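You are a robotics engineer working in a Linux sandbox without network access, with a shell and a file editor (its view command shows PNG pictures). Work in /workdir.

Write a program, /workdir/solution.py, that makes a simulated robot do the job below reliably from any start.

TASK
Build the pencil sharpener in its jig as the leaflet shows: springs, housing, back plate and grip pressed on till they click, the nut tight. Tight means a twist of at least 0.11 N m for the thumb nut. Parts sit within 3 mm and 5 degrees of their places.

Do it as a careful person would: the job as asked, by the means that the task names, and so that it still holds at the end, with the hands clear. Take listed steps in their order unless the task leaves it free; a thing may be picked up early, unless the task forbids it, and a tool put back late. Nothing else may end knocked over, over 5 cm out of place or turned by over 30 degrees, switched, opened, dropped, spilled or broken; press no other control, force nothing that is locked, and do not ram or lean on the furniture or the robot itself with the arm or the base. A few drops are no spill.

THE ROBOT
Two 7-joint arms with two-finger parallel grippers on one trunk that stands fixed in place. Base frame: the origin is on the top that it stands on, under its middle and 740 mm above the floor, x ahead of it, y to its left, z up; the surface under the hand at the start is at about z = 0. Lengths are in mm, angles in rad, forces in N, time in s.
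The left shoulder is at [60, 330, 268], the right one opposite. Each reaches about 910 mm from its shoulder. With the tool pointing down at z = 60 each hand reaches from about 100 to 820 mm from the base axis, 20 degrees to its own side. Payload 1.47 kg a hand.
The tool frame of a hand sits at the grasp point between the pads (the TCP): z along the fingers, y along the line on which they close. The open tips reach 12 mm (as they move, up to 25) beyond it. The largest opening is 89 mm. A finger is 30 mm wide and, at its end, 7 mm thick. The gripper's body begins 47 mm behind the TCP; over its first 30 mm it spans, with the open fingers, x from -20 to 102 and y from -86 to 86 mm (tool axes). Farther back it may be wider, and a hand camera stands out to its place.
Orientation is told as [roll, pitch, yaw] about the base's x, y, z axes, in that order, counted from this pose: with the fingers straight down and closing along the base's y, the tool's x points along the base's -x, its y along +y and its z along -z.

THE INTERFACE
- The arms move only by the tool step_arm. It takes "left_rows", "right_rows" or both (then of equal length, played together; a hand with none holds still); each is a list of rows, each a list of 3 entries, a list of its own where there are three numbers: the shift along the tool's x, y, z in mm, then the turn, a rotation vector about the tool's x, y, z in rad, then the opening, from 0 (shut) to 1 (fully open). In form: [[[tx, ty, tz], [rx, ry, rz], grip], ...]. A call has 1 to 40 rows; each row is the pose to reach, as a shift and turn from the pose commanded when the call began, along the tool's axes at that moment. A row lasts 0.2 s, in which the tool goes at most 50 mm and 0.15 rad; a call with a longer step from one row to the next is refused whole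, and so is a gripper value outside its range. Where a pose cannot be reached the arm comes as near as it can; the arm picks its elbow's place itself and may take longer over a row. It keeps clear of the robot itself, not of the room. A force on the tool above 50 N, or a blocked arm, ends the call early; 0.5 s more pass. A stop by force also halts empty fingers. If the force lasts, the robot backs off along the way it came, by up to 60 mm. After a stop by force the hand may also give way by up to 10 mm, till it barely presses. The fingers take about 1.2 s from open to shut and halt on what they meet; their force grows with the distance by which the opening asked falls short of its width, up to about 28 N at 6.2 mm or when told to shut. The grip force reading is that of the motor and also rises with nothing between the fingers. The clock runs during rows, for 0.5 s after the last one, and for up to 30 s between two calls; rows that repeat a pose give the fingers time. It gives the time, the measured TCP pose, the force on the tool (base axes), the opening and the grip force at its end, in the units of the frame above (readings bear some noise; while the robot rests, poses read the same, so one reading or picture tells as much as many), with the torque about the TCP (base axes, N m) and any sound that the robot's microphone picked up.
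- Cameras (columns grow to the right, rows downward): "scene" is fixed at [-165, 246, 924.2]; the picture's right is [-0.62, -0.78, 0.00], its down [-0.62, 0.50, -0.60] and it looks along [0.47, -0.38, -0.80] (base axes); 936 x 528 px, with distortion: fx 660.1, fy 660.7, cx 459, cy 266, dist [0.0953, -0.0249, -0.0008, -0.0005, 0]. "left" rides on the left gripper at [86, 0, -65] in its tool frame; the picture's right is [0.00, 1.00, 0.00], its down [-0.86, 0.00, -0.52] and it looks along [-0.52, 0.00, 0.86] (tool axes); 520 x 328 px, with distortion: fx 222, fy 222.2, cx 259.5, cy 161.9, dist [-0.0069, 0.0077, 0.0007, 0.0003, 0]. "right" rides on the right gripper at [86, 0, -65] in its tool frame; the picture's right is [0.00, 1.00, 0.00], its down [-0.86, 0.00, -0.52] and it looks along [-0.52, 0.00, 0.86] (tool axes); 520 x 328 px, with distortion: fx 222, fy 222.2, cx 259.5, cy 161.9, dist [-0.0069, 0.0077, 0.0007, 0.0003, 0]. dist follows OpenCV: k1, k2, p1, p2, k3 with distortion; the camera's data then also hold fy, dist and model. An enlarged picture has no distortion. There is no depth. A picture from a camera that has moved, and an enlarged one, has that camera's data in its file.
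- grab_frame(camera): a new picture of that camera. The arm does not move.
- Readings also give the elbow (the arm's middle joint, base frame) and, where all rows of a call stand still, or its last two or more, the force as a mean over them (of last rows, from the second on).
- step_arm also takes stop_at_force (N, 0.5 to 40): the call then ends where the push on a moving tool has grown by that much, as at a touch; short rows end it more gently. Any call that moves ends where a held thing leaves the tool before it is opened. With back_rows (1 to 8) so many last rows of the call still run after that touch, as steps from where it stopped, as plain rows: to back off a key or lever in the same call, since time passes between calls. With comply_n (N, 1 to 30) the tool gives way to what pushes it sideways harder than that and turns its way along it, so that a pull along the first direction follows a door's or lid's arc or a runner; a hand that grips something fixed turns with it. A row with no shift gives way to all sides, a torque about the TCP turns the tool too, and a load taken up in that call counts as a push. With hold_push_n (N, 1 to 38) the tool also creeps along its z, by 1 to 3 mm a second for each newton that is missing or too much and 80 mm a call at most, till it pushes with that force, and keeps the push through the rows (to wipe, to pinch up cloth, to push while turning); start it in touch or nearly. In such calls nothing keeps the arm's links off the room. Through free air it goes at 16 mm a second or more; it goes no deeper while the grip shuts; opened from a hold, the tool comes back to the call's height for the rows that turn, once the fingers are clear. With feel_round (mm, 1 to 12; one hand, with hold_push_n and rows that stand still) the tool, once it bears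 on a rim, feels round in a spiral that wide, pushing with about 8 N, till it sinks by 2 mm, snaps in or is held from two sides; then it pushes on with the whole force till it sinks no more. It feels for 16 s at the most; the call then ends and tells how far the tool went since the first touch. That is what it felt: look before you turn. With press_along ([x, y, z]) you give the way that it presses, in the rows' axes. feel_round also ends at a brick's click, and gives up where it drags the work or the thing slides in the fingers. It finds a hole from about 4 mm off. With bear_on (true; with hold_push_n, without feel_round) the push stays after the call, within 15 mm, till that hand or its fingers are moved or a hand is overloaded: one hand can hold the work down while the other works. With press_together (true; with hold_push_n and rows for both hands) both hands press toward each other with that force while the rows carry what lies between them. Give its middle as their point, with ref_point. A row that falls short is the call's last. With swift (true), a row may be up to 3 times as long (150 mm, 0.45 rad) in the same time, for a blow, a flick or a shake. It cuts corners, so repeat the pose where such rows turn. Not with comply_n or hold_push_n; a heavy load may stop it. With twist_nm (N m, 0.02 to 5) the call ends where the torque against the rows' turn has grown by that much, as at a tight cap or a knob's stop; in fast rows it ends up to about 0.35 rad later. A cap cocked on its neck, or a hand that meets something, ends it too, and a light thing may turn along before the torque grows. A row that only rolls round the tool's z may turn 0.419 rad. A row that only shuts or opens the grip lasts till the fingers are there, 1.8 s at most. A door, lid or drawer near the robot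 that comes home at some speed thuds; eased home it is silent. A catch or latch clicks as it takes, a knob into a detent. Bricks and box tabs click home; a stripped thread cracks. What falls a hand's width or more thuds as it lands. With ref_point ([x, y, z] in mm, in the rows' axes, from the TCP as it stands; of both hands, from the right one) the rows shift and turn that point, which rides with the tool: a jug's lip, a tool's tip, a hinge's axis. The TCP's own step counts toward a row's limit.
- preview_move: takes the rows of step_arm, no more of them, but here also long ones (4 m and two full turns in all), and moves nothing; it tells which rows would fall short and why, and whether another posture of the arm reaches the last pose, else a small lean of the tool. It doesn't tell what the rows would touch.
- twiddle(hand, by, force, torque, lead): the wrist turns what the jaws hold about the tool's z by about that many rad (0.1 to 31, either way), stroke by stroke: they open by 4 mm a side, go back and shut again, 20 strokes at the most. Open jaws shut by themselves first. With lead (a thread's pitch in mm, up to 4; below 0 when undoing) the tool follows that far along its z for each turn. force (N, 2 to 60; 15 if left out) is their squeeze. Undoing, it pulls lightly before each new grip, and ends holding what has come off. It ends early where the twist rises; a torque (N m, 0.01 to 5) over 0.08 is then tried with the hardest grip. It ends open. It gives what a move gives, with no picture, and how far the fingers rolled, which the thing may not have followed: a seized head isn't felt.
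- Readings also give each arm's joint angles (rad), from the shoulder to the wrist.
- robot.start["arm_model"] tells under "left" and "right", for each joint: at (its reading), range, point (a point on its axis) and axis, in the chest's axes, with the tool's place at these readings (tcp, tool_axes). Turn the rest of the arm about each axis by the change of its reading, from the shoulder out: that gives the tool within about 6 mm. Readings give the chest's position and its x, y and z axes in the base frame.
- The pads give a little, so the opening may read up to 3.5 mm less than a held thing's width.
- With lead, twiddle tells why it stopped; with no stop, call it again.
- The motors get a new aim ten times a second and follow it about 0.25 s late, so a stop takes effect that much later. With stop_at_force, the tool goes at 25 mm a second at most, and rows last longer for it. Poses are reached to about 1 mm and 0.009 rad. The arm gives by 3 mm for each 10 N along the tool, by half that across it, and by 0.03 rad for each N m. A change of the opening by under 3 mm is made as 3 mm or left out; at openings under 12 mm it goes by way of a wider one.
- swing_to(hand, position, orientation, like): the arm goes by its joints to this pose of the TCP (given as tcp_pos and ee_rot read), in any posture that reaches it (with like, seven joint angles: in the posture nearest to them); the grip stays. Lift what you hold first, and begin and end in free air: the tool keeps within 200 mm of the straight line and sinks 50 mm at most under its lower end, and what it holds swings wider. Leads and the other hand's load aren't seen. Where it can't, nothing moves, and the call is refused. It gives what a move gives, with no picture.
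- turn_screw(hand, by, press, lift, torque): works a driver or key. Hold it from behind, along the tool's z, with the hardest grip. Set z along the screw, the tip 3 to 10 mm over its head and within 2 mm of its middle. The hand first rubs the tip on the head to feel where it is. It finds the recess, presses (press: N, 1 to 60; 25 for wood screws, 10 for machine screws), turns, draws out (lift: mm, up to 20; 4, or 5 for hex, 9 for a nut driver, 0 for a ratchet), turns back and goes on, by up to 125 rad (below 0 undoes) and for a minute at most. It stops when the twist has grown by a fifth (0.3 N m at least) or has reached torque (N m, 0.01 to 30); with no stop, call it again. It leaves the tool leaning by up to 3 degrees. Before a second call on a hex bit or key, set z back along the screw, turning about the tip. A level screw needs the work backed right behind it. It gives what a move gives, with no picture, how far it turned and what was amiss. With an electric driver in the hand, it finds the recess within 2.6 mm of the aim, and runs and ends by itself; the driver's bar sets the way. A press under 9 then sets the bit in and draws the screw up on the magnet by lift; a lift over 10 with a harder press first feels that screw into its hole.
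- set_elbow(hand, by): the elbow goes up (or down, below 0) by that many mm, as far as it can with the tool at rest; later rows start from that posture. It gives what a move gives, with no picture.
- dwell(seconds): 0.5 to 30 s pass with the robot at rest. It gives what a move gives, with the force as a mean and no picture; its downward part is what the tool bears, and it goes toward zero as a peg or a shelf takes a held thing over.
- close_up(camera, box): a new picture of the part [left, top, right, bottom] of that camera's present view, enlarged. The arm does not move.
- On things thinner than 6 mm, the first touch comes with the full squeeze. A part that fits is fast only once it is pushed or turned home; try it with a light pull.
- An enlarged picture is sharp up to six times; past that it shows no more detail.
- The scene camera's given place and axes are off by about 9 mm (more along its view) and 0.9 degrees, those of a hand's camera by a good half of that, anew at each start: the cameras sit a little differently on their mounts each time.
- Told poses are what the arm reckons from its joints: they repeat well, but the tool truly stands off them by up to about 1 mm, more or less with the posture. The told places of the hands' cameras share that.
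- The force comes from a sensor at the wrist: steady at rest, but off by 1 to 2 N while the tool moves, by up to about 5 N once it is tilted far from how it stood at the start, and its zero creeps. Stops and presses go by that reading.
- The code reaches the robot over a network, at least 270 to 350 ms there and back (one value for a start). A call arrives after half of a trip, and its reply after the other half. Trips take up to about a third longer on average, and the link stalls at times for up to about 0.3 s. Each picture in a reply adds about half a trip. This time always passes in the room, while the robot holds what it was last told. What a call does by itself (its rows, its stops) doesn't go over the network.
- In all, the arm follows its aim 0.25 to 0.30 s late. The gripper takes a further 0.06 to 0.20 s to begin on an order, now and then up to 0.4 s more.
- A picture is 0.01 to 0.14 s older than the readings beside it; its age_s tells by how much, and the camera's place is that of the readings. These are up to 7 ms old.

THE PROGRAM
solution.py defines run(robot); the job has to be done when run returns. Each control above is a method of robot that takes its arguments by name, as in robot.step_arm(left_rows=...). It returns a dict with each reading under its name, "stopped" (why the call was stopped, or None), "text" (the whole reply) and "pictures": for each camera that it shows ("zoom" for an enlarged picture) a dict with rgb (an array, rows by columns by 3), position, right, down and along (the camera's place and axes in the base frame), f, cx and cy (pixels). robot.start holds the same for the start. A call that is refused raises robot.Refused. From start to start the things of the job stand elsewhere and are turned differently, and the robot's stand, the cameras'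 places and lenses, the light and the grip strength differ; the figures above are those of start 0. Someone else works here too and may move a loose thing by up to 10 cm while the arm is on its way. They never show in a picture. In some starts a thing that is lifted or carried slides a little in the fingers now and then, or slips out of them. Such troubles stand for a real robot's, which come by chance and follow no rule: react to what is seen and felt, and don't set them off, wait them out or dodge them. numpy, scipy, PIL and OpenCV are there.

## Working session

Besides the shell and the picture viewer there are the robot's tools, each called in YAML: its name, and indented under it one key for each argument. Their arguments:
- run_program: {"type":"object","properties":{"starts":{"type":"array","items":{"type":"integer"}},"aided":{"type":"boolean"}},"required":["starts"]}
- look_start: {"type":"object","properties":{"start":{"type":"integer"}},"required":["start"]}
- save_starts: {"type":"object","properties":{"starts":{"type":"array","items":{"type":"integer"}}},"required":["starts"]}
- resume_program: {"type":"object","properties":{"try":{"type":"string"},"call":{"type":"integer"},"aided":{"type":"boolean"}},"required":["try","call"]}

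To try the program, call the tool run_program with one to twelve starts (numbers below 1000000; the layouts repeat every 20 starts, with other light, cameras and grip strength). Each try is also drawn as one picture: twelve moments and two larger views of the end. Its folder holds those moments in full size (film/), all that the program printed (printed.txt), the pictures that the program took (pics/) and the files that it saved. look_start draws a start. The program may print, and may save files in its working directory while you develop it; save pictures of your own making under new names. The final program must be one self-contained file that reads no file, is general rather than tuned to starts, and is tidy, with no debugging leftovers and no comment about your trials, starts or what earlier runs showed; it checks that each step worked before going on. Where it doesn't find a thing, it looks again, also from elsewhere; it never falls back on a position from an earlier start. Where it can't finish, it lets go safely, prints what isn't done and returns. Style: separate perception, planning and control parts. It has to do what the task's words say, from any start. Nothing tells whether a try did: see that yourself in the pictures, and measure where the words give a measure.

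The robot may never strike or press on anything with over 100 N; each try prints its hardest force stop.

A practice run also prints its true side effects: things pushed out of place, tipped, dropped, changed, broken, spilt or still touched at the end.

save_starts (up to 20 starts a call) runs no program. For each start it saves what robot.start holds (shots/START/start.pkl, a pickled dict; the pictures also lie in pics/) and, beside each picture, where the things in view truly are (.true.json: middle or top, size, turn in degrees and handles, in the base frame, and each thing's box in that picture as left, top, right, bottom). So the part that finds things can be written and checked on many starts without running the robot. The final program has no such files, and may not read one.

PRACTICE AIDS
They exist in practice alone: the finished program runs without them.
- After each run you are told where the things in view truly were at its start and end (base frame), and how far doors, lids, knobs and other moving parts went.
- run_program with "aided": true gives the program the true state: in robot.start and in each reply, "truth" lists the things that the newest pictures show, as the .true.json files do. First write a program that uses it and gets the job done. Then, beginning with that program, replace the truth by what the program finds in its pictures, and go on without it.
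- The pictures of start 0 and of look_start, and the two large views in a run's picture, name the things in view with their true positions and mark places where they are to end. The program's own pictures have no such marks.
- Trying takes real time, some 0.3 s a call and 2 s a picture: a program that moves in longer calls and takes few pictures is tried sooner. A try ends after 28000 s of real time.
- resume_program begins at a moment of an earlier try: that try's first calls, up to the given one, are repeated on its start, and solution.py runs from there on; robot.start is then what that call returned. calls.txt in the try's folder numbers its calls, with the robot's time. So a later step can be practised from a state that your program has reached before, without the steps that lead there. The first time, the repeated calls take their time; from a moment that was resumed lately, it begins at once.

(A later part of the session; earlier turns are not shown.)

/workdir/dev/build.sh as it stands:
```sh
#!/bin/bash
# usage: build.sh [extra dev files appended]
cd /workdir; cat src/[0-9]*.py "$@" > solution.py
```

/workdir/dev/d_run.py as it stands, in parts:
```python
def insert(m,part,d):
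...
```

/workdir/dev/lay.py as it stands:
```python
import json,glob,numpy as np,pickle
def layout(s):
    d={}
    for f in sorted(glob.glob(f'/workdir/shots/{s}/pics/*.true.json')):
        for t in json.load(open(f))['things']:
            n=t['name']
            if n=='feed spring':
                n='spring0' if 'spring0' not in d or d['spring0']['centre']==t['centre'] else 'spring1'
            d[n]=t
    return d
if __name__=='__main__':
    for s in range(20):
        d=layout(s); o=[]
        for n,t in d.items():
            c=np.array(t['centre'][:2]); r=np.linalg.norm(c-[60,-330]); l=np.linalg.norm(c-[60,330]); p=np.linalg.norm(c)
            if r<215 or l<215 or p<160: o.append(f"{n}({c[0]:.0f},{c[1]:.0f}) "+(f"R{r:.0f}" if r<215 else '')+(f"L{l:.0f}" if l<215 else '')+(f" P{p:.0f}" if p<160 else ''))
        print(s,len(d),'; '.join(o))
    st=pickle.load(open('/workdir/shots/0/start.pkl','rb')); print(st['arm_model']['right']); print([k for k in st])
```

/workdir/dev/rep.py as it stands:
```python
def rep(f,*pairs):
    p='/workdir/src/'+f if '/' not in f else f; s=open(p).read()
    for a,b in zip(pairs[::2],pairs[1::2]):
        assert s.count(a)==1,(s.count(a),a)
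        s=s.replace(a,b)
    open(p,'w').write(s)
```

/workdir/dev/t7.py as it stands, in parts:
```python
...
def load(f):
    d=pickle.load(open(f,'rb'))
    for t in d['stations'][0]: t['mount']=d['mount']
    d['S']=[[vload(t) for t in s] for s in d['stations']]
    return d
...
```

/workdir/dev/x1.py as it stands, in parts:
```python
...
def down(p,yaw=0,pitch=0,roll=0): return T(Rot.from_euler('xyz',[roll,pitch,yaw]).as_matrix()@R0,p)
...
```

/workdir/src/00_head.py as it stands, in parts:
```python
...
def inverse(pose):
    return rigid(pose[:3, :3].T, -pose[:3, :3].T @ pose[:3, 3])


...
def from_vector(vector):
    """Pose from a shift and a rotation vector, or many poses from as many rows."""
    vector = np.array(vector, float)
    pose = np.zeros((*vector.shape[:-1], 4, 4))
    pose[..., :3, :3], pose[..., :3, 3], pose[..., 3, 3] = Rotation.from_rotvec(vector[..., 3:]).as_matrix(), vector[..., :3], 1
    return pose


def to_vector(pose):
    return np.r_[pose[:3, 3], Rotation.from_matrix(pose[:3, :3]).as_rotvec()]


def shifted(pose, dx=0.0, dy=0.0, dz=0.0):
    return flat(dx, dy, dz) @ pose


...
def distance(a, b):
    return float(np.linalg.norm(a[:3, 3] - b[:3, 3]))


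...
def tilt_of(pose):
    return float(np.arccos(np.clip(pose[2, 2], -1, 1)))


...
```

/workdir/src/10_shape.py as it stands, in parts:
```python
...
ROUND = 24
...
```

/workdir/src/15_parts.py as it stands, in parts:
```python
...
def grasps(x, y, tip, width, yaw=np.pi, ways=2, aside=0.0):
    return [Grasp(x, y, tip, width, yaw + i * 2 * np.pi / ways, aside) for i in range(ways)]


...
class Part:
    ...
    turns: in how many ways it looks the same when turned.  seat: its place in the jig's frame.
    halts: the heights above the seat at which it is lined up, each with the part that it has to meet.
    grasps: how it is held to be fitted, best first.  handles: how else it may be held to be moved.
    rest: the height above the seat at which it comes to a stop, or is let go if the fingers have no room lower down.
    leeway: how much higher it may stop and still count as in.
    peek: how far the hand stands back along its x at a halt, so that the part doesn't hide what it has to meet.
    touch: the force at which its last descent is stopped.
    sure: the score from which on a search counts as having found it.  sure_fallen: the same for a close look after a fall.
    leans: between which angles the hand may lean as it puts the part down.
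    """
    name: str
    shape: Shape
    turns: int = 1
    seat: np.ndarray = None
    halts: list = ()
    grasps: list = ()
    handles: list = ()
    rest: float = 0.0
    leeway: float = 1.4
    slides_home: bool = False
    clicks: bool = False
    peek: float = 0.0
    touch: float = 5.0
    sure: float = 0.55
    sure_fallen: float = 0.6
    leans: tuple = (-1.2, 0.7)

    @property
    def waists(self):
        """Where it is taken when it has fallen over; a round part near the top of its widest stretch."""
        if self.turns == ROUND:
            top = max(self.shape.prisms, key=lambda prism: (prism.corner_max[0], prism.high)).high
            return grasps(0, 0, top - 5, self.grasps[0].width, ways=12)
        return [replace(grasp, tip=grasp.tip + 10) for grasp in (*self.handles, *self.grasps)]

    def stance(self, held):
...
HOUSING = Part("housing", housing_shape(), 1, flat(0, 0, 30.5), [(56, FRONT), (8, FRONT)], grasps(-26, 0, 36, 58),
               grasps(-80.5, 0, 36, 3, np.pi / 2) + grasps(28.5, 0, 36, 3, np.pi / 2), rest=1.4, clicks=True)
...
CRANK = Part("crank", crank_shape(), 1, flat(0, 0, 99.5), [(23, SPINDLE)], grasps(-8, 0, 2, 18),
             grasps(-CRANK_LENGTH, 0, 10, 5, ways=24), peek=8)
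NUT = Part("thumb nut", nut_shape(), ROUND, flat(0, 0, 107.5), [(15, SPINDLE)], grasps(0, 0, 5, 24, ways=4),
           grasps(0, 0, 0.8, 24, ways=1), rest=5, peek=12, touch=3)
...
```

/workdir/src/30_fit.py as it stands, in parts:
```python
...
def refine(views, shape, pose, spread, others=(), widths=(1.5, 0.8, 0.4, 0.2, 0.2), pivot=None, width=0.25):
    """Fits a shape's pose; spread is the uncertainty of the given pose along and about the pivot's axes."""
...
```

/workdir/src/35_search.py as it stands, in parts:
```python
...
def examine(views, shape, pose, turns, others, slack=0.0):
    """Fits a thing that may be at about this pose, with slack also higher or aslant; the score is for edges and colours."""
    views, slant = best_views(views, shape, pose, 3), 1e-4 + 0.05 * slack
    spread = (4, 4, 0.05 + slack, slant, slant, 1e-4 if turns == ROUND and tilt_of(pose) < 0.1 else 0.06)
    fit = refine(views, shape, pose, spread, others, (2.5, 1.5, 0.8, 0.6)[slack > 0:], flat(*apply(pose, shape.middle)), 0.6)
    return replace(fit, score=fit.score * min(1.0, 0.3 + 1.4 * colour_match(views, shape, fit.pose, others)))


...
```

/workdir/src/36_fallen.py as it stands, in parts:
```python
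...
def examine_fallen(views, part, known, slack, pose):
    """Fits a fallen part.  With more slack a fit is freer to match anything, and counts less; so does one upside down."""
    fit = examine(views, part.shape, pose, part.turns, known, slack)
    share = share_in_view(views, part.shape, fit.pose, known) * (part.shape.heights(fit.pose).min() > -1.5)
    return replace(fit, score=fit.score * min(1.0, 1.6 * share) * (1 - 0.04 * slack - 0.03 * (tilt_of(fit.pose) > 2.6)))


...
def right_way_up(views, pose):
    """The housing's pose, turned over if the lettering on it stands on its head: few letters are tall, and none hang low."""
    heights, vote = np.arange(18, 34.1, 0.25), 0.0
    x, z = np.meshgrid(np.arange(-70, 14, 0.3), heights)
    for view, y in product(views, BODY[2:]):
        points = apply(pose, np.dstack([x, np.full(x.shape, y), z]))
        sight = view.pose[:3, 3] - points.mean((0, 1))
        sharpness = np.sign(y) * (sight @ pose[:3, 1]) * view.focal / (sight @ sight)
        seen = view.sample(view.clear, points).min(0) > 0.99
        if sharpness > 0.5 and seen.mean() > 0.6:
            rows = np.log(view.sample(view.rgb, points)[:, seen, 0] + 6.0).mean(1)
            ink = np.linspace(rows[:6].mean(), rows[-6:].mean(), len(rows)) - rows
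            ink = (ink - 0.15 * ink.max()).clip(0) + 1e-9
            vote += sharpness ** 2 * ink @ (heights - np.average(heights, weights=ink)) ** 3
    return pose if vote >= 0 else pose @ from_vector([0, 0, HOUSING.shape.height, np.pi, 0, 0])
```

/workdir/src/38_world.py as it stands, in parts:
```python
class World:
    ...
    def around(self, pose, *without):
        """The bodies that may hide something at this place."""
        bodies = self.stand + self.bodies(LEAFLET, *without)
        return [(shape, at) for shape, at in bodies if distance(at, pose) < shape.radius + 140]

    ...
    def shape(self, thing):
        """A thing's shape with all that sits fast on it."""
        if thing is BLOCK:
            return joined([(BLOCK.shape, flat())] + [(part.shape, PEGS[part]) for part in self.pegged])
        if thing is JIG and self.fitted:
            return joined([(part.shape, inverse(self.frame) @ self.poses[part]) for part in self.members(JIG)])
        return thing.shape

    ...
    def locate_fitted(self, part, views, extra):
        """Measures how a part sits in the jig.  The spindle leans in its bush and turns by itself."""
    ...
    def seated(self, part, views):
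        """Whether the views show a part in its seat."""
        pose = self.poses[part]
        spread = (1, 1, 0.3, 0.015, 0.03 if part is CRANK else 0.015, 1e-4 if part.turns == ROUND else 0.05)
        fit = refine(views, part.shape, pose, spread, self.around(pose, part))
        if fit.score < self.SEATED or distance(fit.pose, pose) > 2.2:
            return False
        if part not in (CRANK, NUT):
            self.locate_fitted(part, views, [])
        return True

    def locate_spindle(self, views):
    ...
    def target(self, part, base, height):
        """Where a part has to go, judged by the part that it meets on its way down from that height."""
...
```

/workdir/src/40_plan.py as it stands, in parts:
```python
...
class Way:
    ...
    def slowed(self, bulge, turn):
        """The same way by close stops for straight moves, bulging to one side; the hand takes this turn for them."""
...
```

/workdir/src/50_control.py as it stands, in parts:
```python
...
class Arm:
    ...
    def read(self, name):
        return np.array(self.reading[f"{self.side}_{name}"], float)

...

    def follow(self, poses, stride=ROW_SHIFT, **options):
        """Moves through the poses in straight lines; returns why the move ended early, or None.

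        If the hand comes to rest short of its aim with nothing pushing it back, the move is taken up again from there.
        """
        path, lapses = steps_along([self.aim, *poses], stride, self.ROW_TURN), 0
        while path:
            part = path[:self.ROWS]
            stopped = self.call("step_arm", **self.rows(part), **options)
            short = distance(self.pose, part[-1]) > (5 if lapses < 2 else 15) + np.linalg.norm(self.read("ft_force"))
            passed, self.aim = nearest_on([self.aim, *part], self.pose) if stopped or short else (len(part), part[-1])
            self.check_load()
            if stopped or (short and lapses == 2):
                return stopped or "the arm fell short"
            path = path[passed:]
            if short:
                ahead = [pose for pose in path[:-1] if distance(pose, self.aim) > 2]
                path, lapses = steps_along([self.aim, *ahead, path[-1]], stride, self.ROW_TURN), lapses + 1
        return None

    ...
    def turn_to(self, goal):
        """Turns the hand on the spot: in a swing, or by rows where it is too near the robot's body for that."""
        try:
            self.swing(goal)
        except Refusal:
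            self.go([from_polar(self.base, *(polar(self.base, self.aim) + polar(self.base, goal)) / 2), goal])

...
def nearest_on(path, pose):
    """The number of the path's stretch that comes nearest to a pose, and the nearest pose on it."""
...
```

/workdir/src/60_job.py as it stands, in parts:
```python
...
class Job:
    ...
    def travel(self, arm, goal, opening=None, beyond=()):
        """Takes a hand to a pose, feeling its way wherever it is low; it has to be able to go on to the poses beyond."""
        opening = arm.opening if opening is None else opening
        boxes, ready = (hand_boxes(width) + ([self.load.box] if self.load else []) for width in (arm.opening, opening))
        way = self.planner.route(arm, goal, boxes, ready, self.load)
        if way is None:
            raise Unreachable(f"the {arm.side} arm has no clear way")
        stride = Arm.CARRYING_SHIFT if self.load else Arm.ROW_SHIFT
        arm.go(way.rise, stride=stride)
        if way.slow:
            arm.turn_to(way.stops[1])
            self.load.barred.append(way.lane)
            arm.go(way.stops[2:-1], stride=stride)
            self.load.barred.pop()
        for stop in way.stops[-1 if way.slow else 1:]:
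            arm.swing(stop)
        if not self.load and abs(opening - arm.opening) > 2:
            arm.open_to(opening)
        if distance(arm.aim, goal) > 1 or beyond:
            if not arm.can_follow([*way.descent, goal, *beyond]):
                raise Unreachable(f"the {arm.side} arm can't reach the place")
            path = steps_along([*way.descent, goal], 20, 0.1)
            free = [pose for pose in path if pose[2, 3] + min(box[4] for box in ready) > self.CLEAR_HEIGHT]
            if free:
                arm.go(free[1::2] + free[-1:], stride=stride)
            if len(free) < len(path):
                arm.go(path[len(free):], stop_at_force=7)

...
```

```bash
cd /workdir; awk '/== fit the grip/,0' runs/061_start194/log.txt | grep -v "swing_to REF\|^   seek grip" | cut -c1-170 | head -60; sed -n 312,354p src/15_parts.py; grep -n "def sleeve" -A8 src/15_parts.py; grep -n "def look_alikes" -A14 src/35_search.py
```

```text
== fit the grip call 825 t 1540.9 real 2043 cpu 264 pics 251
   approach right fit [386.89  -0.33  75.36   0.    -0.  ] w17 aside0.0 lean0.0 c0.0 t1552.7
  207 locate grip 0.45 [-0.1 -0.5 -0.1|0.000 0.000 0.000] True truth[-0.3  0.9  0.2] yaw -118.0 tilt 0
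  208 locate grip 0.57 [-0.1 0.2 -0.1|0.000 0.000 -0.000] True truth[-0.2  0.7  0.3] yaw -118.0 tilt 0
  209 locate_held grip 0.68 (firm 0.68 loose 0.68) [0.1 0.2 -0.2|-0.000 -0.011 0.001]  truth[ 0.1 -0.3  0.4] yaw -118.0 tilt 0
  210 locate_held grip 0.64 (firm 0.64 loose 0.66) [0.1 0.2 -0.3|-0.000 -0.013 0.001]  truth[ 0.2 -0.2  0. ] yaw -118.0 tilt 0
   grasp w 16.3 now 16.3 F[-0.7  0.2  0.9]
   # 841 step_arm None thud [372.9, -231.1, 158.4] t 1569.3
DROP B grip [ 372.35 -230.97  123.19]
!! Setback in 'fit the grip': dropped on purpose. call 841
   seek_fallen 211 grip 0.43 at [ 362.78 -259.82    7.59] tilt 1.52 views 6 truth[-0.1  0.5 -0.2] yaw -158.0 tilt 88
   seek_fallen 212 grip 0.43 at [ 362.21 -259.97    7.9 ] tilt 1.52 views 6 truth[ 0.5  0.7 -0.6] yaw -158.0 tilt 88
   seek_fallen 213 grip 0.41 at [ 362.78 -259.66    7.52] tilt 1.52 views 6 truth[ 0.1  0.5 -0.2] yaw -158.0 tilt 88
   seek_fallen 214 grip 0.36 at [ 374.15 -262.91    7.99] tilt 1.52 views 6 truth[ 4.5 -3.6 -0.7] yaw -158.0 tilt 88
   seek_fallen 215 grip 0.44 at [ 362.58 -260.57    7.74] tilt 1.52 views 6 truth[ 0.3  1.3 -0.4] yaw -158.0 tilt 88
   seek_fallen 216 grip 0.10 at [277.72 -59.25  25.38] tilt 3.11 views 6 truth[  89.3 -211.3   -4.9] yaw -158.0 tilt 88
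   seek_fallen 217 grip 0.42 at [ 363.17 -259.5     8.01] tilt 1.53 views 6 truth[-0.   0.4 -0.5] yaw -158.0 tilt 88
   seek_fallen 218 grip 0.37 at [ 362.43 -260.99    7.89] tilt 1.52 views 6 truth[ 0.1  1.6 -0.5] yaw -158.0 tilt 88
   seek_fallen 219 grip 0.16 at [ 357.94 -353.5     7.89] tilt 1.51 views 6 truth[ 8.4 95.  -0.6] yaw -158.0 tilt 88
!! Setback in 'fit the grip': the pictures of the jig don't agree. call 950
   seek_fallen 220 grip 0.30 at [ 378.06 -274.1     7.97] tilt 1.52 views 6 truth[ 0.9  6.6 -0.7] yaw -158.0 tilt 88
   seek_fallen 221 grip 0.42 at [ 370.04 -283.08    7.91] tilt 1.52 views 6 truth[ 0.4  0.1 -0.6] yaw -158.0 tilt 88
   seek_fallen 222 grip 0.20 at [ 335.8  -238.03    0.4 ] tilt 0.00 views 6 truth[ 31.2 -33.   -4.9] yaw -158.0 tilt 88
   seek_fallen 223 grip 0.40 at [ 362.14 -260.04    7.84] tilt 1.52 views 6 truth[ 0.5  0.7 -0.5] yaw -158.0 tilt 88
   seek_fallen 224 grip 0.46 at [ 362.04 -259.48    7.88] tilt 1.52 views 6 truth[ 0.4  0.1 -0.6] yaw -158.0 tilt 88
   seek_fallen 225 grip 0.07 at [135.74 373.98   7.87] tilt 1.51 views 6 truth[ 242.  -638.6   -0.6] yaw -158.0 tilt 88
   seek_fallen 226 grip 0.11 at [ 360.57 -350.98    8.  ] tilt 1.52 views 6 truth[14.2 89.8 -0.6] yaw -158.0 tilt 88
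   seek_fallen 227 grip 0.37 at [ 364.18 -259.49    7.9 ] tilt 1.52 views 6 truth[-0.7  0.5 -0.6] yaw -158.0 tilt 88
!! Stopped: the grip is nowhere to be seen call 1032
== end call 1032 t 1933.0 real 2506 cpu 414 pics 363
        costs = 10 * too_far - self.shape.rests[:, 2, 2] + (np.abs(y) + np.abs(leans)) / 10
        return self.shape.on_table(leaning(leans[costs.argmin()]) @ held)


CRANK_SAG = 0.16
TRUNK, ARM_BASE = trunk_shape(), arm_base_shape()
JIG = Part("jig", jig_shape(), seat=flat(), sure=0.22)
BLOCK = Part("pegged block", block_shape())
LEAFLET = Part("leaflet", leaflet_shape())
CHUCK = Part("chuck", chuck_shape(), 1, flat(0, 0, 10), [(21, JIG)], grasps(-11.75, 0, 3, 46),
             grasps(*RODS[0], 20, 5, ways=12) + grasps(*RODS[1], 20, 5, ways=12))
FRONT = Part("front plate", front_plate_shape(), 1, flat(0, 0, 22.5), [(38, JIG)], grasps(-20, 0, 2, 58),
             grasps(*POSTS[0], 28, 8, ways=12) + grasps(*POSTS[1], 28, 8, ways=12))
SPRINGS = [Part(f"spring {i + 1}", spring_shape(), ROUND, flat(x, y, 30.5), [(30, CHUCK)], grasps(0, 0, 20, 10, 0.75 * np.pi),
                rest=2.2, clicks=True) for i, (x, y) in enumerate(RODS)]
BUSH = Part("bush", sleeve_shape(8, 14, 4.05, "brass"), ROUND, flat(0, 0, 30.5), [(48, FRONT), (8, FRONT)],
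            grasps(0, 0, 8, 16, 1.25 * np.pi, aside=12.7), grasps(0, 0, 2, 16, ways=1), rest=1.5, slides_home=True, touch=1.5)
DRAWER = Part("drawer", drawer_shape(), 1, flat(-54, 0, 22.5), [(16, FRONT)], grasps(0, 0, 32, 46),
              grasps(0, 0, 32, 42, np.pi / 2), sure=0.42, sure_fallen=0.4)
SPINDLE = Part("spindle", spindle_shape(), 1, flat(0, 0, 34.5, np.pi), [(14, BUSH)], grasps(0, 0, 46, 8, 0),
               grasps(0, 0, 50, 8, ways=12), leeway=6, sure_fallen=0.4, leans=(-0.4, 0.7))
ROLLER = Part("roller", roller_shape(), ROUND, flat(-ROLLER_ORBIT, 0, 49.5), [(29, SPINDLE)], grasps(0, 0, 20, 12),
              rest=13, slides_home=True, peek=3)
RING = Part("ring gear", ring_gear_shape(), 2, flat(0, 0, 70.5), [(14, FRONT)], grasps(0, 0, 2, 42, 0.75 * np.pi),
            [Grasp(0, 0, 1.5, 42, 0.75 * np.pi + turn) for turn in (0, -0.3, 0.3, -0.55, 0.55)]
            + [Grasp(0, 0, 1.5, 56, np.pi / 4)])
HOUSING = Part("housing", housing_shape(), 1, flat(0, 0, 30.5), [(56, FRONT), (8, FRONT)], grasps(-26, 0, 36, 58),
               grasps(-80.5, 0, 36, 3, np.pi / 2) + grasps(28.5, 0, 36, 3, np.pi / 2), rest=1.4, clicks=True)
BACK = Part("back plate", back_plate_shape(), 1, flat(0, 0, 79.5), [(41, SPINDLE), (7, HOUSING)], grasps(-22, 0, 4.5, 58),
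            rest=0.7, clicks=True)
COLLAR = Part("collar", sleeve_shape(9, 8, 4.85, "black"), ROUND, flat(0, 0, 90.5), [(32, SPINDLE)],
              grasps(0, 0, 2, 18, ways=4), grasps(0, 0, 0.6, 18, ways=1), peek=8)
CRANK = Part("crank", crank_shape(), 1, flat(0, 0, 99.5), [(23, SPINDLE)], grasps(-8, 0, 2, 18),
             grasps(-CRANK_LENGTH, 0, 10, 5, ways=24), peek=8)
NUT = Part("thumb nut", nut_shape(), ROUND, flat(0, 0, 107.5), [(15, SPINDLE)], grasps(0, 0, 5, 24, ways=4),
           grasps(0, 0, 0.8, 24, ways=1), rest=5, peek=12, touch=3)
GRIP = Part("grip", grip_shape(), ROUND, flat(-CRANK_LENGTH, 0, 107.5), [(20, CRANK)], grasps(0, 0, 10, 17, ways=4),
            rest=0.9, clicks=True, peek=6, sure=0.38)
STEPS = [CHUCK, FRONT, *SPRINGS, BUSH, DRAWER, SPINDLE, ROLLER, RING, HOUSING, BACK, COLLAR, CRANK, NUT, GRIP]
PEGS = {SPINDLE: flat(-70, 0, 2), ROLLER: flat(-15, 0, 12), SPRINGS[0]: flat(30, 0, 12), SPRINGS[1]: flat(75, 0, 12)}
TURNING = [SPINDLE, ROLLER, CRANK, NUT, GRIP]


76:def sleeve_shape(radius, height, bore, colour):
77-    shape = Shape(0.5)
78-    shape.cylinder(0, 0, radius, 0, height, colour, bore=bore, bevel=0.4)
79-    return shape
80-
81-
82-def spindle_shape():
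83-    shape = Shape(0.5)
84-    shape.cylinder(0, 0, 3.5, 2, 10, "steel")
139:def look_alikes(shape, pose, turns):
140-    """Other poses in which a thing shows much the same outline: turned by quarters, a round or fallen one end for end."""
141-    body = shape.prisms[0]
142-    middle, quarters = flat(*(body.corner_min + body.corner_max) / 2), range(1 if turns == ROUND else 4)
143-    ends = {shape.height} if turns == ROUND else {shape.height, body.low + body.high} if tilt_of(pose) > 0.6 else ()
144-    flips = [flat()] + [flat(z=end) @ leaning(np.pi) for end in ends]
145-    turned_ways = [flip @ flat(yaw=quarter * np.pi / 2) for flip in flips for quarter in quarters]
146-    return [pose @ middle @ way @ inverse(middle) for way in turned_ways[1:]]
147-
148-
149-def find_heading(views, shape, pose, spread, others):
150-    """The best fit for a thing that stands at this pose, but may be turned any way."""
151-    guesses = likeliest(views, shape, [pose @ flat(yaw=yaw) for yaw in np.arange(0, 2 * np.pi, 0.1)], others, 4)
152-    return best_of(refine(views, shape, guess, spread, others) for guess in guesses)
153-
```

```bash
cd /workdir; grep -n "calib" dev/d_log.py | cut -c1-220; grep -h -i "calib" runs/06*/log.txt runs/05*/log.txt | cut -c1-200 | head -50; grep -n "^def calibrate" -A32 src/*.py | cut -c1-170
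```

```text
72:after(Job,'calibrate',lambda s,r,a:f"{a.side} {pv(inverse(a.told_mount)@a.mount)} jig {pv(s.world.frame)}")
96:    S=dict(W=wstate(s.world),n=r.n,start=r.start,left=len(s.todo)-1,arm=s.arm.side,arms={a.side:{k:getattr(a,k) for k in('reading','aim','grip','mount','calibrated')} for a in(s.builder,s.helper)})
   calibrate right [-2.7 -1.1 0.4|0.001 0.005 0.010] jig [266.1 130.7 0.4|0.000 0.000 -0.787]
   calibrate left [-1.8 1.8 -2.5|-0.000 0.004 -0.002] jig [266.2 130.7 1.1|0.000 0.000 -0.784]
   calibrate right [3.3 6.1 7.2|0.007 -0.002 -0.000] jig [246.2 -169.4 0.4|0.000 0.000 -0.000]
   calibrate right [0.1 2.4 -12.7|0.004 -0.002 0.002] jig [295.8 -170.3 0.4|0.000 0.000 -0.000]
   calibrate right [7.0 3.8 6.0|-0.010 -0.006 -0.002] jig [296.0 -120.0 0.4|0.000 0.000 0.000]
   calibrate right [-4.3 -0.4 -1.7|0.001 -0.003 -0.000] jig [296.3 -169.7 0.4|0.000 0.000 0.001]
   calibrate right [4.4 -3.7 8.1|0.008 -0.003 -0.001] jig [246.2 -170.5 0.4|0.000 0.000 0.001]
   calibrate right [-5.1 6.5 8.6|0.006 0.006 0.006] jig [295.8 -120.0 0.4|0.000 0.000 0.001]
   calibrate right [-3.4 2.4 4.8|0.000 -0.003 -0.013] jig [245.9 -169.8 0.4|0.000 0.000 -0.000]
   calibrate right [-1.4 -7.1 2.9|-0.014 0.000 0.005] jig [295.0 -119.1 0.4|0.000 0.000 -0.004]
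   calibrate right [4.8 -1.4 1.1|-0.004 0.010 0.011] jig [266.2 129.8 0.4|0.000 0.000 -0.787]
   calibrate left [1.3 -3.1 -4.3|-0.002 0.006 -0.011] jig [266.3 129.4 0.7|0.000 0.000 -0.783]
   calibrate right [-1.3 -0.4 -7.2|-0.006 0.005 -0.005] jig [265.9 129.9 0.4|0.000 0.000 -0.785]
   calibrate left [-0.3 -3.3 -5.9|-0.007 0.013 -0.008] jig [265.9 130.5 0.8|0.000 0.000 -0.785]
   calibrate right [-1.2 -0.3 -5.7|0.001 -0.004 0.007] jig [265.5 130.1 0.4|0.000 0.000 -0.786]
   calibrate left [2.6 -1.3 -2.2|-0.011 -0.006 0.009] jig [265.9 129.9 1.0|0.000 0.000 -0.785]
   calibrate right [-2.2 0.6 1.8|0.010 -0.010 -0.015] jig [296.0 -120.3 0.4|0.000 0.000 0.000]
   calibrate right [-0.0 -0.2 2.1|-0.002 -0.010 0.004] jig [246.4 -170.2 0.4|0.000 0.000 -0.001]
   calibrate left [-0.1 4.1 5.2|-0.009 -0.005 0.000] jig [246.4 -170.2 0.4|0.000 0.000 -0.001]
   calibrate right [0.3 3.2 2.0|-0.010 -0.004 0.002] jig [295.4 -119.7 0.4|0.000 0.000 -0.000]
   calibrate right [-0.1 4.1 9.6|-0.002 0.001 0.008] jig [296.0 -120.0 0.4|0.000 0.000 -0.002]
   calibrate left [-2.5 2.2 -2.6|-0.008 0.009 -0.009] jig [297.4 -119.8 0.6|0.000 0.000 -0.001]
   calibrate right [1.4 -0.2 -1.9|0.003 -0.006 0.002] jig [296.0 -170.1 0.4|0.000 0.000 0.000]
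   calibrate right [-4.1 9.3 -6.4|-0.001 0.005 -0.002] jig [297.4 -119.8 0.4|0.000 0.000 0.000]
   calibrate right [-1.2 -2.0 10.8|-0.000 0.010 -0.004] jig [296.3 -169.9 0.4|0.000 0.000 0.000]
   calibrate right [1.6 -5.6 -1.4|0.000 -0.006 0.004] jig [245.9 -170.4 0.4|0.000 0.000 -0.002]
   calibrate right [1.3 2.1 -0.5|-0.003 -0.008 0.002] jig [295.9 -120.1 0.4|0.000 0.000 -0.002]
   calibrate right [2.1 3.1 16.2|0.003 -0.009 0.002] jig [246.0 -170.5 0.4|0.000 0.000 -0.000]
   calibrate right [-2.4 -1.0 -0.9|0.003 0.003 0.007] jig [295.5 -119.4 0.4|0.000 0.000 -0.000]
   calibrate right [-1.6 -3.6 -7.0|-0.001 0.001 0.004] jig [265.6 130.0 0.4|0.000 0.000 -0.785]
   calibrate left [3.9 -0.2 -3.2|-0.013 0.006 -0.004] jig [266.0 129.9 0.4|0.000 0.000 -0.782]
   calibrate right [-4.2 -3.7 4.9|0.006 0.005 -0.002] jig [296.3 -120.4 0.4|0.000 0.000 -0.004]
   calibrate right [1.9 0.8 -4.9|0.005 0.002 0.000] jig [297.0 -119.5 0.4|0.000 0.000 -0.002]
   calibrate right [-0.8 -4.5 -7.7|-0.000 0.004 -0.006] jig [296.1 -170.0 0.4|0.000 0.000 -0.000]
   calibrate right [1.1 -1.3 -1.7|-0.009 0.005 -0.010] jig [295.4 -168.3 0.4|0.000 0.000 0.000]
   calibrate right [10.7 1.3 1.5|-0.009 -0.005 -0.003] jig [294.6 -120.2 0.4|0.000 0.000 0.003]
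   calibrate right [-3.0 -5.6 1.0|-0.009 -0.000 0.001] jig [245.6 -170.0 0.4|0.000 0.000 -0.002]
   calibrate right [-3.3 1.8 -0.2|0.001 -0.003 0.002] jig [246.0 -70.1 0.4|0.000 0.000 -0.000]
   calibrate left [3.2 1.6 -8.7|-0.000 -0.017 0.002] jig [246.7 -70.5 0.9|0.000 0.000 -0.005]
   calibrate right [1.1 -3.3 3.6|-0.005 0.003 0.007] jig [296.2 -119.0 0.4|0.000 0.000 -0.000]
   calibrate right [-0.2 -0.8 -5.5|0.000 -0.003 0.003] jig [245.7 -170.5 0.4|0.000 0.000 -0.001]
   calibrate left [-0.4 0.1 6.2|-0.003 -0.001 -0.006] jig [245.7 -170.5 0.4|0.000 0.000 -0.001]
   calibrate right [-1.7 0.3 0.9|-0.002 0.001 0.001] jig [295.9 -120.0 0.4|0.000 0.000 0.000]
   calibrate left [4.0 -6.1 -6.2|-0.003 0.001 0.006] jig [297.1 -119.5 1.2|0.000 0.000 -0.002]
   calibrate right [0.5 3.8 -0.6|0.008 -0.000 0.000] jig [296.0 -119.7 0.4|0.000 0.000 -0.001]
   calibrate right [-4.0 -2.3 0.4|0.004 0.001 0.007] jig [296.6 -169.7 0.4|0.000 0.000 0.000]
   calibrate right [1.2 -3.6 -14.4|0.002 0.006 -0.005] jig [294.8 -120.1 0.4|0.000 0.000 0.001]
   calibrate right [6.6 6.5 -4.8|0.014 -0.001 0.002] jig [296.5 -170.7 0.4|0.000 0.000 -0.001]
   calibrate right [-0.3 4.2 -4.0|-0.003 -0.001 0.005] jig [246.7 -169.8 0.4|0.000 0.000 -0.000]
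   calibrate left [3.3 -0.7 -21.3|-0.003 -0.000 -0.006] jig [246.7 -169.8 0.4|0.000 0.000 -0.000]
src/35_search.py:170:def calibrate(views, shape, pose, others, mount):
src/35_search.py-171-    """Fits the camera's mount, together with the pose of the jig, which it has seen with the hand at several headings."""
src/35_search.py-172-    spread = np.array([10, 10, 0.05, 0.002, 0.002, 0.1, 7, 7, 7, 0.01, 0.01, 0.01])
src/35_search.py-173-    offset = np.zeros(12)
src/35_search.py-174-    offset[[0, 1, 6, 7, 8]] = rough_shifts(views, pose)
src/35_search.py-175-    for width in (4, 3, 2, 1.2, 0.7, 0.4, 0.25, 0.2, 0.2, None):
src/35_search.py-176-        frame = pose @ from_vector(offset[:6])
src/35_search.py-177-        for view in views:
src/35_search.py-178-            view.pose = view.hand @ mount @ from_vector(offset[6:])
src/35_search.py-179-        if width:
src/35_search.py-180-            traces = traces_of(views, shape, frame, others, width)
src/35_search.py-181-            jacobians = [np.c_[sensitivities(t, frame), -sensitivities(t, t.view.pose)] for t in traces]
src/35_search.py-182-            offset += settle(traces, jacobians, width, spread, offset)
src/35_search.py-183-    return rate(views, shape, frame, others), mount @ from_vector(offset[6:])
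src/35_search.py-184-
src/35_search.py-185-
src/35_search.py-186-def find_leaflet(view, jig):
src/35_search.py-187-    """The leaflet is the bright board beyond the jig."""
src/35_search.py-188-    light = cv2.morphologyEx(view.channels[..., 0], cv2.MORPH_CLOSE, np.ones((9, 9)))
src/35_search.py-189-    picture = cv2.merge([np.log(cv2.GaussianBlur(light, (0, 0), 1.5) + 10), view.clear])
src/35_search.py-190-    points, _, outward = (column[::3] for column in LEAFLET.shape.edges[:3])
src/35_search.py-191-    places = at_height(grid((120, -300), (460, 300), 8), 0)
src/35_search.py-192-    best = Fit(jig, 0.0)
src/35_search.py-193-    for yaw in np.arange(-0.7, 0.71, 0.03):
src/35_search.py-194-        inner, outer = (view.sample(picture, apply(jig, places[:, None] + apply(flat(yaw=yaw), points + reach * outward)))
src/35_search.py-195-                        for reach in (-8, 8))
src/35_search.py-196-        seen = inner[..., 1] * outer[..., 1]
src/35_search.py-197-        scores = ((inner[..., 0] - outer[..., 0]).clip(-0.2, 0.2) * seen).sum(1) / (0.2 * seen.sum(1) + 4)
src/35_search.py-198-        best = best_of([best, Fit(jig @ flat(*places[scores.argmax()], yaw), float(scores.max()))])
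src/35_search.py-199-    return replace(best, pose=refine([view], LEAFLET.shape, best.pose, (5, 5, 0.1, 1e-4, 1e-4, 0.02), widths=(4, 2.5)).pose)
src/35_search.py-200-
src/35_search.py-201-
```

```bash
cd /workdir; grep -n "def on_table" -B2 -A8 src/10_shape.py; grep -n "def tilt_of" -A3 src/00_head.py; grep -n "def distance" -A3 src/00_head.py; grep -n "slow\b\|barred\|slowed" src/*.py dev/d_log.py dev/fake.py | cut -c1-170; grep -n "follow" dev/d_log.py | cut -c1-200; grep -n "^def spring_shape" -A12 src/15_parts.py;  grep -n "^def roller_shape" -A10 src/15_parts.py
```

```text
131-        return apply(pose, self.corners)[:, 2]
132-
133:    def on_table(self, pose):
134-        """The pose in which it comes to rest when it is let go just over the table."""
135-        pose = upright(pose) if tilt_of(pose) < 0.3 else pose
136-        return shifted(pose, dz=TABLE_HEIGHT - self.heights(pose).min())
137-
138-    @cached_property
139-    def rests(self):
140-        """The poses in which it lies still on the table without standing tall; the first one is upright."""
141-        columns = np.vstack([at_height(p.face(self.spacing)[:, :2], (p.low + p.high) / 2) for p in self.prisms])
110:def tilt_of(pose):
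111-    return float(np.arccos(np.clip(pose[2, 2], -1, 1)))
112-
113-
93:def distance(a, b):
94-    return float(np.linalg.norm(a[:3, 3] - b[:3, 3]))
95-
96-
97:def distance_across(a, b):
98-    return float(np.linalg.norm(a[:2, 3] - b[:2, 3]))
99-
100-
src/40_plan.py:132:        self.base, self.height, self.lane, self.allowed, self.slow = arm.base, height, lane, allowed, False
src/40_plan.py:152:    def slowed(self, bulge, turn):
src/40_plan.py:160:        way.stops, way.slow = [self.stops[0], *stops, self.stops[-1]], True
src/40_plan.py:194:    barred are the lanes in which straight moves didn't get through.
src/40_plan.py:202:    barred: list = field(default_factory=list)
src/40_plan.py:341:            slow = [way.slowed(bulge, turn) for way in ways if way.lane not in load.barred for turn in way.places[[-1, 0], 3]
src/40_plan.py:343:            ways = sorted(slow, key=lambda way: (way.lane > 0, way.risk(things, load))) + ways
src/60_job.py:68:        if way.slow:
src/60_job.py:70:            self.load.barred.append(way.lane)
src/60_job.py:72:            self.load.barred.pop()
src/60_job.py:73:        for stop in way.stops[-1 if way.slow else 1:]:
80:_follow=Arm.follow
81:def follow(s,poses,*a,**k):
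82:    a0=s.aim; r=_follow(s,poses,*a,**k)
85:Arm.follow=follow
55:def spring_shape():
56-    shape = Shape(0.5)
57-    shape.cylinder(0, 0, 5, 0.6, 20, "steel", weight=0.4, foot=1)
58-    shape.cylinder(0, 0, 5, 20, 29, "black")
59-    return shape
60-
61-
62-def drawer_shape():
63-    shape = Shape(1.0)
64-    shape.solid(rectangle(-21, 21, -23, 23), 0, 54, "clear", clear=True)
65-    for z, inset, weight in ((2, 0, 1.0), (52, 0, 0.7), (54, 1, 0.7)):
66-        shape.rim(inset - 21, 21 - inset, inset - 23, 23 - inset, z, weight=weight)
67-    shape.uprights(-21, 21, -23, 23, 2, 52, weight=0.6)
94:def roller_shape():
95-    shape = Shape(0.5)
96-    shape.cylinder(0, 0, 6, 0, 22, "steel", weight=0.4)
97-    shape.solid(circle(0, 0, 5), 22, 28, "brass", [circle(0, 0, 2.3)])
98-    shape.arc(0, 0, 28, 2.3, side=-1, weight=3)
99-    return shape
100-
101-
102-def ring_gear_shape():
103-    shape = Shape(0.8)
104-    shape.solid(circle(0, 0, 21), 0, 8, "cream", [circle(0, 0, 15.5)])
```

```bash
cd /workdir; cat > /tmp/ed.py <<'EOF'
import sys; sys.path.insert(0,'dev')
from rep import rep
rep('50_control.py',
'''    def follow(self, poses, stride=ROW_SHIFT, **options):
        """Moves through the poses in straight lines; returns why the move ended early, or None.

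        If the hand comes to rest short of its aim with nothing pushing it back, the move is taken up again from there.
        """''',
'''    def misses(self, pose, slack):
        """Whether the hand is farther from a pose than the force on it explains."""
        turn = np.linalg.norm(to_vector(inverse(pose) @ self.pose)[3:])
        return turn > self.ROW_TURN or distance(self.pose, pose) > slack + np.linalg.norm(self.read("ft_force"))

    def follow(self, poses, stride=ROW_SHIFT, **options):
        """Moves through the poses in straight lines; returns why the move ended early, or None.

        If the hand comes to rest on its way with nothing pushing it back, the move is taken up again from there.
        """''',
'''            short = distance(self.pose, part[-1]) > (5 if lapses < 2 else 15) + np.linalg.norm(self.read("ft_force"))
            passed, self.aim = nearest_on([self.aim, *part], self.pose) if stopped or short else (len(part), part[-1])
''',
'''            short = self.misses(part[-1], 5 if lapses < 2 else 15)
            passed, self.aim = nearest_on([self.aim, *part], self.pose) if stopped or short else (len(part), part[-1])
            if self.misses(self.aim, 15):
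                self.aim, lapses = self.pose, 2
''')
rep('40_plan.py',
'''lane, allowed, False''','''lane, allowed, None''',
'''    def slowed(self, bulge, turn):
        """The same way by close stops for straight moves, bulging to one side; the hand takes this turn for them."""
''','''    def slowed(self, bulge, end):
        """The same way by close stops for straight moves, bulging to one side; the hand is turned as at one of the ends."""
        turn = self.places[end, 3]
''',
'''self.stops[-1]], True''','''self.stops[-1]], (self.lane, end)''',
'''barred are the lanes in which straight moves didn't get through.''','''barred are the kinds of slow ways on which it didn't get through.''',
'''            slow = [way.slowed(bulge, turn) for way in ways if way.lane not in load.barred for turn in way.places[[-1, 0], 3]
''','''            slow = [way.slowed(bulge, end) for way in ways for end in (-1, 0) if (way.lane, end) not in load.barred
''')
rep('60_job.py',
'''            arm.turn_to(way.stops[1])
            self.load.barred.append(way.lane)
''','''            self.load.barred.append(way.slow)
            arm.turn_to(way.stops[1])
''')
rep('38_world.py',
'''        """Whether the views show a part in its seat."""
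        pose = self.poses[part]
        spread = (1, 1, 0.3, 0.015, 0.03 if part is CRANK else 0.015, 1e-4 if part.turns == ROUND else 0.05)
        fit = refine(views, part.shape, pose, spread, self.around(pose, part))
        if fit.score < self.SEATED or distance(fit.pose, pose) > 2.2:
            return False
        if part not in (CRANK, NUT):
            self.locate_fitted(part, views, [])
        return True
''','''        """Whether the views show a part in its seat: where it was let go, or where it belongs."""
        let_go, seat = self.poses[part], self.target(part, part.halts[-1][1], 0)
        spread = (1, 1, 0.3, 0.015, 0.03 if part is CRANK else 0.015, 1e-4 if part.turns == ROUND else 0.05)
        for pose in (let_go, shifted(let_go, *(seat - let_go)[:2, 3])):
            fit = refine(views, part.shape, pose, spread, self.around(pose, part))
            if fit.score >= self.SEATED and distance(fit.pose, pose) <= 2.2:
                self.poses[part] = pose
                if part not in (CRANK, NUT):
                    self.locate_fitted(part, views, [])
                return True
        return False
''')
rep('10_shape.py',
'''    @cached_property
    def rests(self):''','''    def turned_over(self, pose):
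        return pose @ from_vector([0, 0, self.height, np.pi, 0, 0])

    @cached_property
    def rests(self):''')
rep('36_fallen.py',
'''pose @ from_vector([0, 0, HOUSING.shape.height, np.pi, 0, 0])''','''HOUSING.shape.turned_over(pose)''',
'''    fit = examine(views, part.shape, pose, part.turns, known, slack)
''','''    fit = examine(views, part.shape, pose, part.turns, known, slack)
    if part.reversible and tilt_of(fit.pose) > 2.6:
        fit = replace(fit, pose=part.shape.turned_over(fit.pose))
''')
rep('15_parts.py',
'''    leans: between which angles the hand may lean as it puts the part down.
''','''    leans: between which angles the hand may lean as it puts the part down.  reversible: its two ends are alike.
''',
'''    leans: tuple = (-1.2, 0.7)
''','''    leans: tuple = (-1.2, 0.7)
    reversible: bool = False
''',
'''grasps(0, 0, 2, 16, ways=1), rest=1.5, slides_home=True, touch=1.5)''','''grasps(0, 0, 2, 16, ways=1),
            rest=1.5, slides_home=True, touch=1.5, reversible=True)''',
'''grasps(0, 0, 0.6, 18, ways=1), peek=8)''','''grasps(0, 0, 0.6, 18, ways=1), peek=8, reversible=True)''',
'''peek=6, sure=0.38)''','''peek=6, sure=0.38, sure_fallen=0.42)''')
EOF
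cat dev/rep.py; python /tmp/ed.py; python dev/lint.py 128; grep -n "^def from_vector" -A10 src/00_head.py; grep -n "^def to_vector" -A5 src/00_head.py; cat dev/fake.py | head -30 | cut -c1-200
```

```text
def rep(f,*pairs):
    p='/workdir/src/'+f if '/' not in f else f; s=open(p).read()
    for a,b in zip(pairs[::2],pairs[1::2]):
        assert s.count(a)==1,(s.count(a),a)
        s=s.replace(a,b)
    open(p,'w').write(s)
max 350 >140: 19 >130: 23 >120: 115
2877 142 if k=='preview_move' and 'every row is in reach' not in rep['text']: l
2878 232 if rep.get('stopped') or rep.get('heard'): log('   #',s.n,k,re.sub('st
2888 295 log('   LAPSE',G['r'].n,polar(s.base,s.last0[0]),'->',polar(s.base,s.l
2891 205 def wstate(W): return dict(poses={p.name:v for p,v in W.poses.items()}
2893 206 W.poses={BY[n]:v for n,v in S['poses'].items()}; W.last_seen={BY[n]:v 
2894 159 def vpack(v): return dict(png=cv2.imencode('.png',v.rgb)[1],f=v.focal,
2902 131 c=(part.shape.corners.min(0)+part.shape.corners.max(0))/2; c=apply(pos
2907 184 S=wstate(W); n0=len(ALLFITS); r=fn(W,*a); FITS=ALLFITS[n0:]; part=a[0]
2912 205 if name=='locate_held': d='(firm %.2f loose %.2f) '%(FITS[0][0].score,
2913 131 if name in('locate_fitted','locate_crank','seated','locate_spindle'): 
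2914 243 if name!='spot' or part in W.poses: log('  %03d'%G['k'],name,part.name
2915 350 if name!='spot': pickle.dump(dict(name=name,part=part.name,S=S,views=[
2924 196 after(Job,'approach',lambda s,r,p:f"{r.arm.side} {'fit' if r.to_fit el
2926 142 after(Job,'feel_down',lambda s,r,t,g,e:f"{pv(inverse(s.load.hand_for(t
2931 190 G['k']=G.get('k',0)+1; pickle.dump(dict(name='seek_fallen',part=p.name
2939 188 if r=='the arm fell short': log('   SHORT',polar(s.base,a0),'->',polar
2950 238 r.close_up(camera='right',box=[100,20,420,222]); log('   truth',[(t['n
2952 197 S=dict(W=wstate(s.world),n=r.n,start=r.start,left=len(s.todo)-1,arm=s.
2975 148 fs=[x for x in sorted(glob.glob(d+'/st_*.pkl'),key=lambda f:float(f.sp
3012 131 g=arm.aim@leaning(lean); g=shifted(g,dz=12-min(part.shape.heights(g@lo
3013 131 if job.planner.obstacles(arm,5.).room(hand_boxes(arm.opening+12),[g])>
3019 163 path=steps_along([arm.aim,*poses],24,.14); far=[i for i,p in enumerate
3022 172 arm.call('step_arm',**rows); arm.aim=arm.pose; arm.grip=g; arm.load_wi
55:def from_vector(vector):
56-    """Pose from a shift and a rotation vector, or many poses from as many rows."""
57-    vector = np.array(vector, float)
58-    pose = np.zeros((*vector.shape[:-1], 4, 4))
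59-    pose[..., :3, :3], pose[..., :3, 3], pose[..., 3, 3] = Rotation.from_rotvec(vector[..., 3:]).as_matrix(), vector[..., :3], 1
60-    return pose
61-
62-
63-def to_vector(pose):
64-    return np.r_[pose[:3, 3], Rotation.from_matrix(pose[:3, :3]).as_rotvec()]
65-
63:def to_vector(pose):
64-    return np.r_[pose[:3, 3], Rotation.from_matrix(pose[:3, :3]).as_rotvec()]
65-
66-
67-def shifted(pose, dx=0.0, dy=0.0, dz=0.0):
68-    return flat(dx, dy, dz) @ pose
# offline kinematic test of the planner + job logic
exec(open('/workdir/dev/t7.py').read().split("def tints")[0])
import lay,traceback
TR[RING]=('ring gear',np.pi/4,0)
def truth_of(s):
    T=dict(lay.layout(s)); J=None
    for f in glob.glob(f'runs/03[01]_start{s}/a.pkl'):
        d=pickle.load(open(f,'rb')); T.update(d['truth']); J=d.get('jig',J)
    if J is None:
        J=pickle.load(open('dev/jigs.pkl','rb')).get(s) if os.path.exists('dev/jigs.pkl') else None
    P={p:tpose(T,p) for p in TR}; t=T['leaflet']; P[LEAFLET]=flat(*t['centre'][:2],.4,np.radians(t['yaw']+90)); P[JIG]=J
    return P
class Fake:
    class Refused(Exception): pass
    def __init__(s,k):
        s.start=pickle.load(open(f'shots/{k}/start.pkl','rb')); s.r=dict(s.start,stopped=None); s.n=0; s.t=0
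        s.K={n:Kinematics(s.start['arm_model'][n],s.start['chest position']) for n in('left','right')}; s.width=None; s.held=False
    def pose(s,n): return rigid(Rotation.from_euler('xyz',s.r[n+'_ee_rot']).as_matrix(),s.r[n+'_tcp_pos'])
    def set(s,n,p):
        s.r=dict(s.r,stopped=None,heard=None); s.r[n+'_tcp_pos']=p[:3,3]; s.r[n+'_ee_rot']=Rotation.from_matrix(p[:3,:3]).as_euler('xyz'); s.n+=1
    def step_arm(s,**a):
        n='left' if 'left_rows' in a else 'right'; rows=a[n+'_rows']; assert 1<=len(rows)<=40; r=rows[-1]
        d=np.linalg.norm(np.diff([[0,0,0]]+[q[0] for q in rows],axis=0),axis=1); assert d.max()<50
        s.t+=1+(max(d.sum()/25,.2*len(rows)) if 'stop_at_force' in a else .2*len(rows))
        s.set(n,s.pose(n)@from_vector(np.r_[r[0]*TOOL_AXES,r[1]*TOOL_AXES])); w=r[2]*88.8
        shut=w<(s.width or 0)-5 or w==0; s.r[n+'_grip_width']=max(w,s.width or 0) if shut else w
        if not shut and s.held: s.width=None
        s.held=shut
        if len(rows)==2 and rows[0]==rows[1]: s.r['heard']='snap'
        return s.r
```

```bash
cd /workdir; dev/build.sh; python dev/lint.py 128 | cut -c1-160 | head; (timeout 100 python dev/fake.py 0 3 2>&1 | tail -8 | cut -c1-200)
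```

```text
max 128 >140: 0 >130: 0 >120: 85
0 calls 395 t 869 cpu 15 | cal6 | collar:FETCH r r173 t0.3 l0.15/8 w18 c1.3 | thumb nut:FETCH r r163 t0.0 l0.15/8 w24 c0.4
3 calls 525 t 1141 cpu 33 | cal6 | front plate:FETCH r r737 t2.0 l0.15/8 w8 c1.6 | bush:FETCH r r600 t-2.1 l0.15/8 w16 c1.0 | ring gear:FETCH r r493 t1.5 l0/0 w56 c0.4 | cal6 | housing:FETCH l r467 t-
```

```bash
cd /workdir; cp solution.py sol_v3.py; grep -c "truth\|pickle\|open(" solution.py
```

```text
0
```

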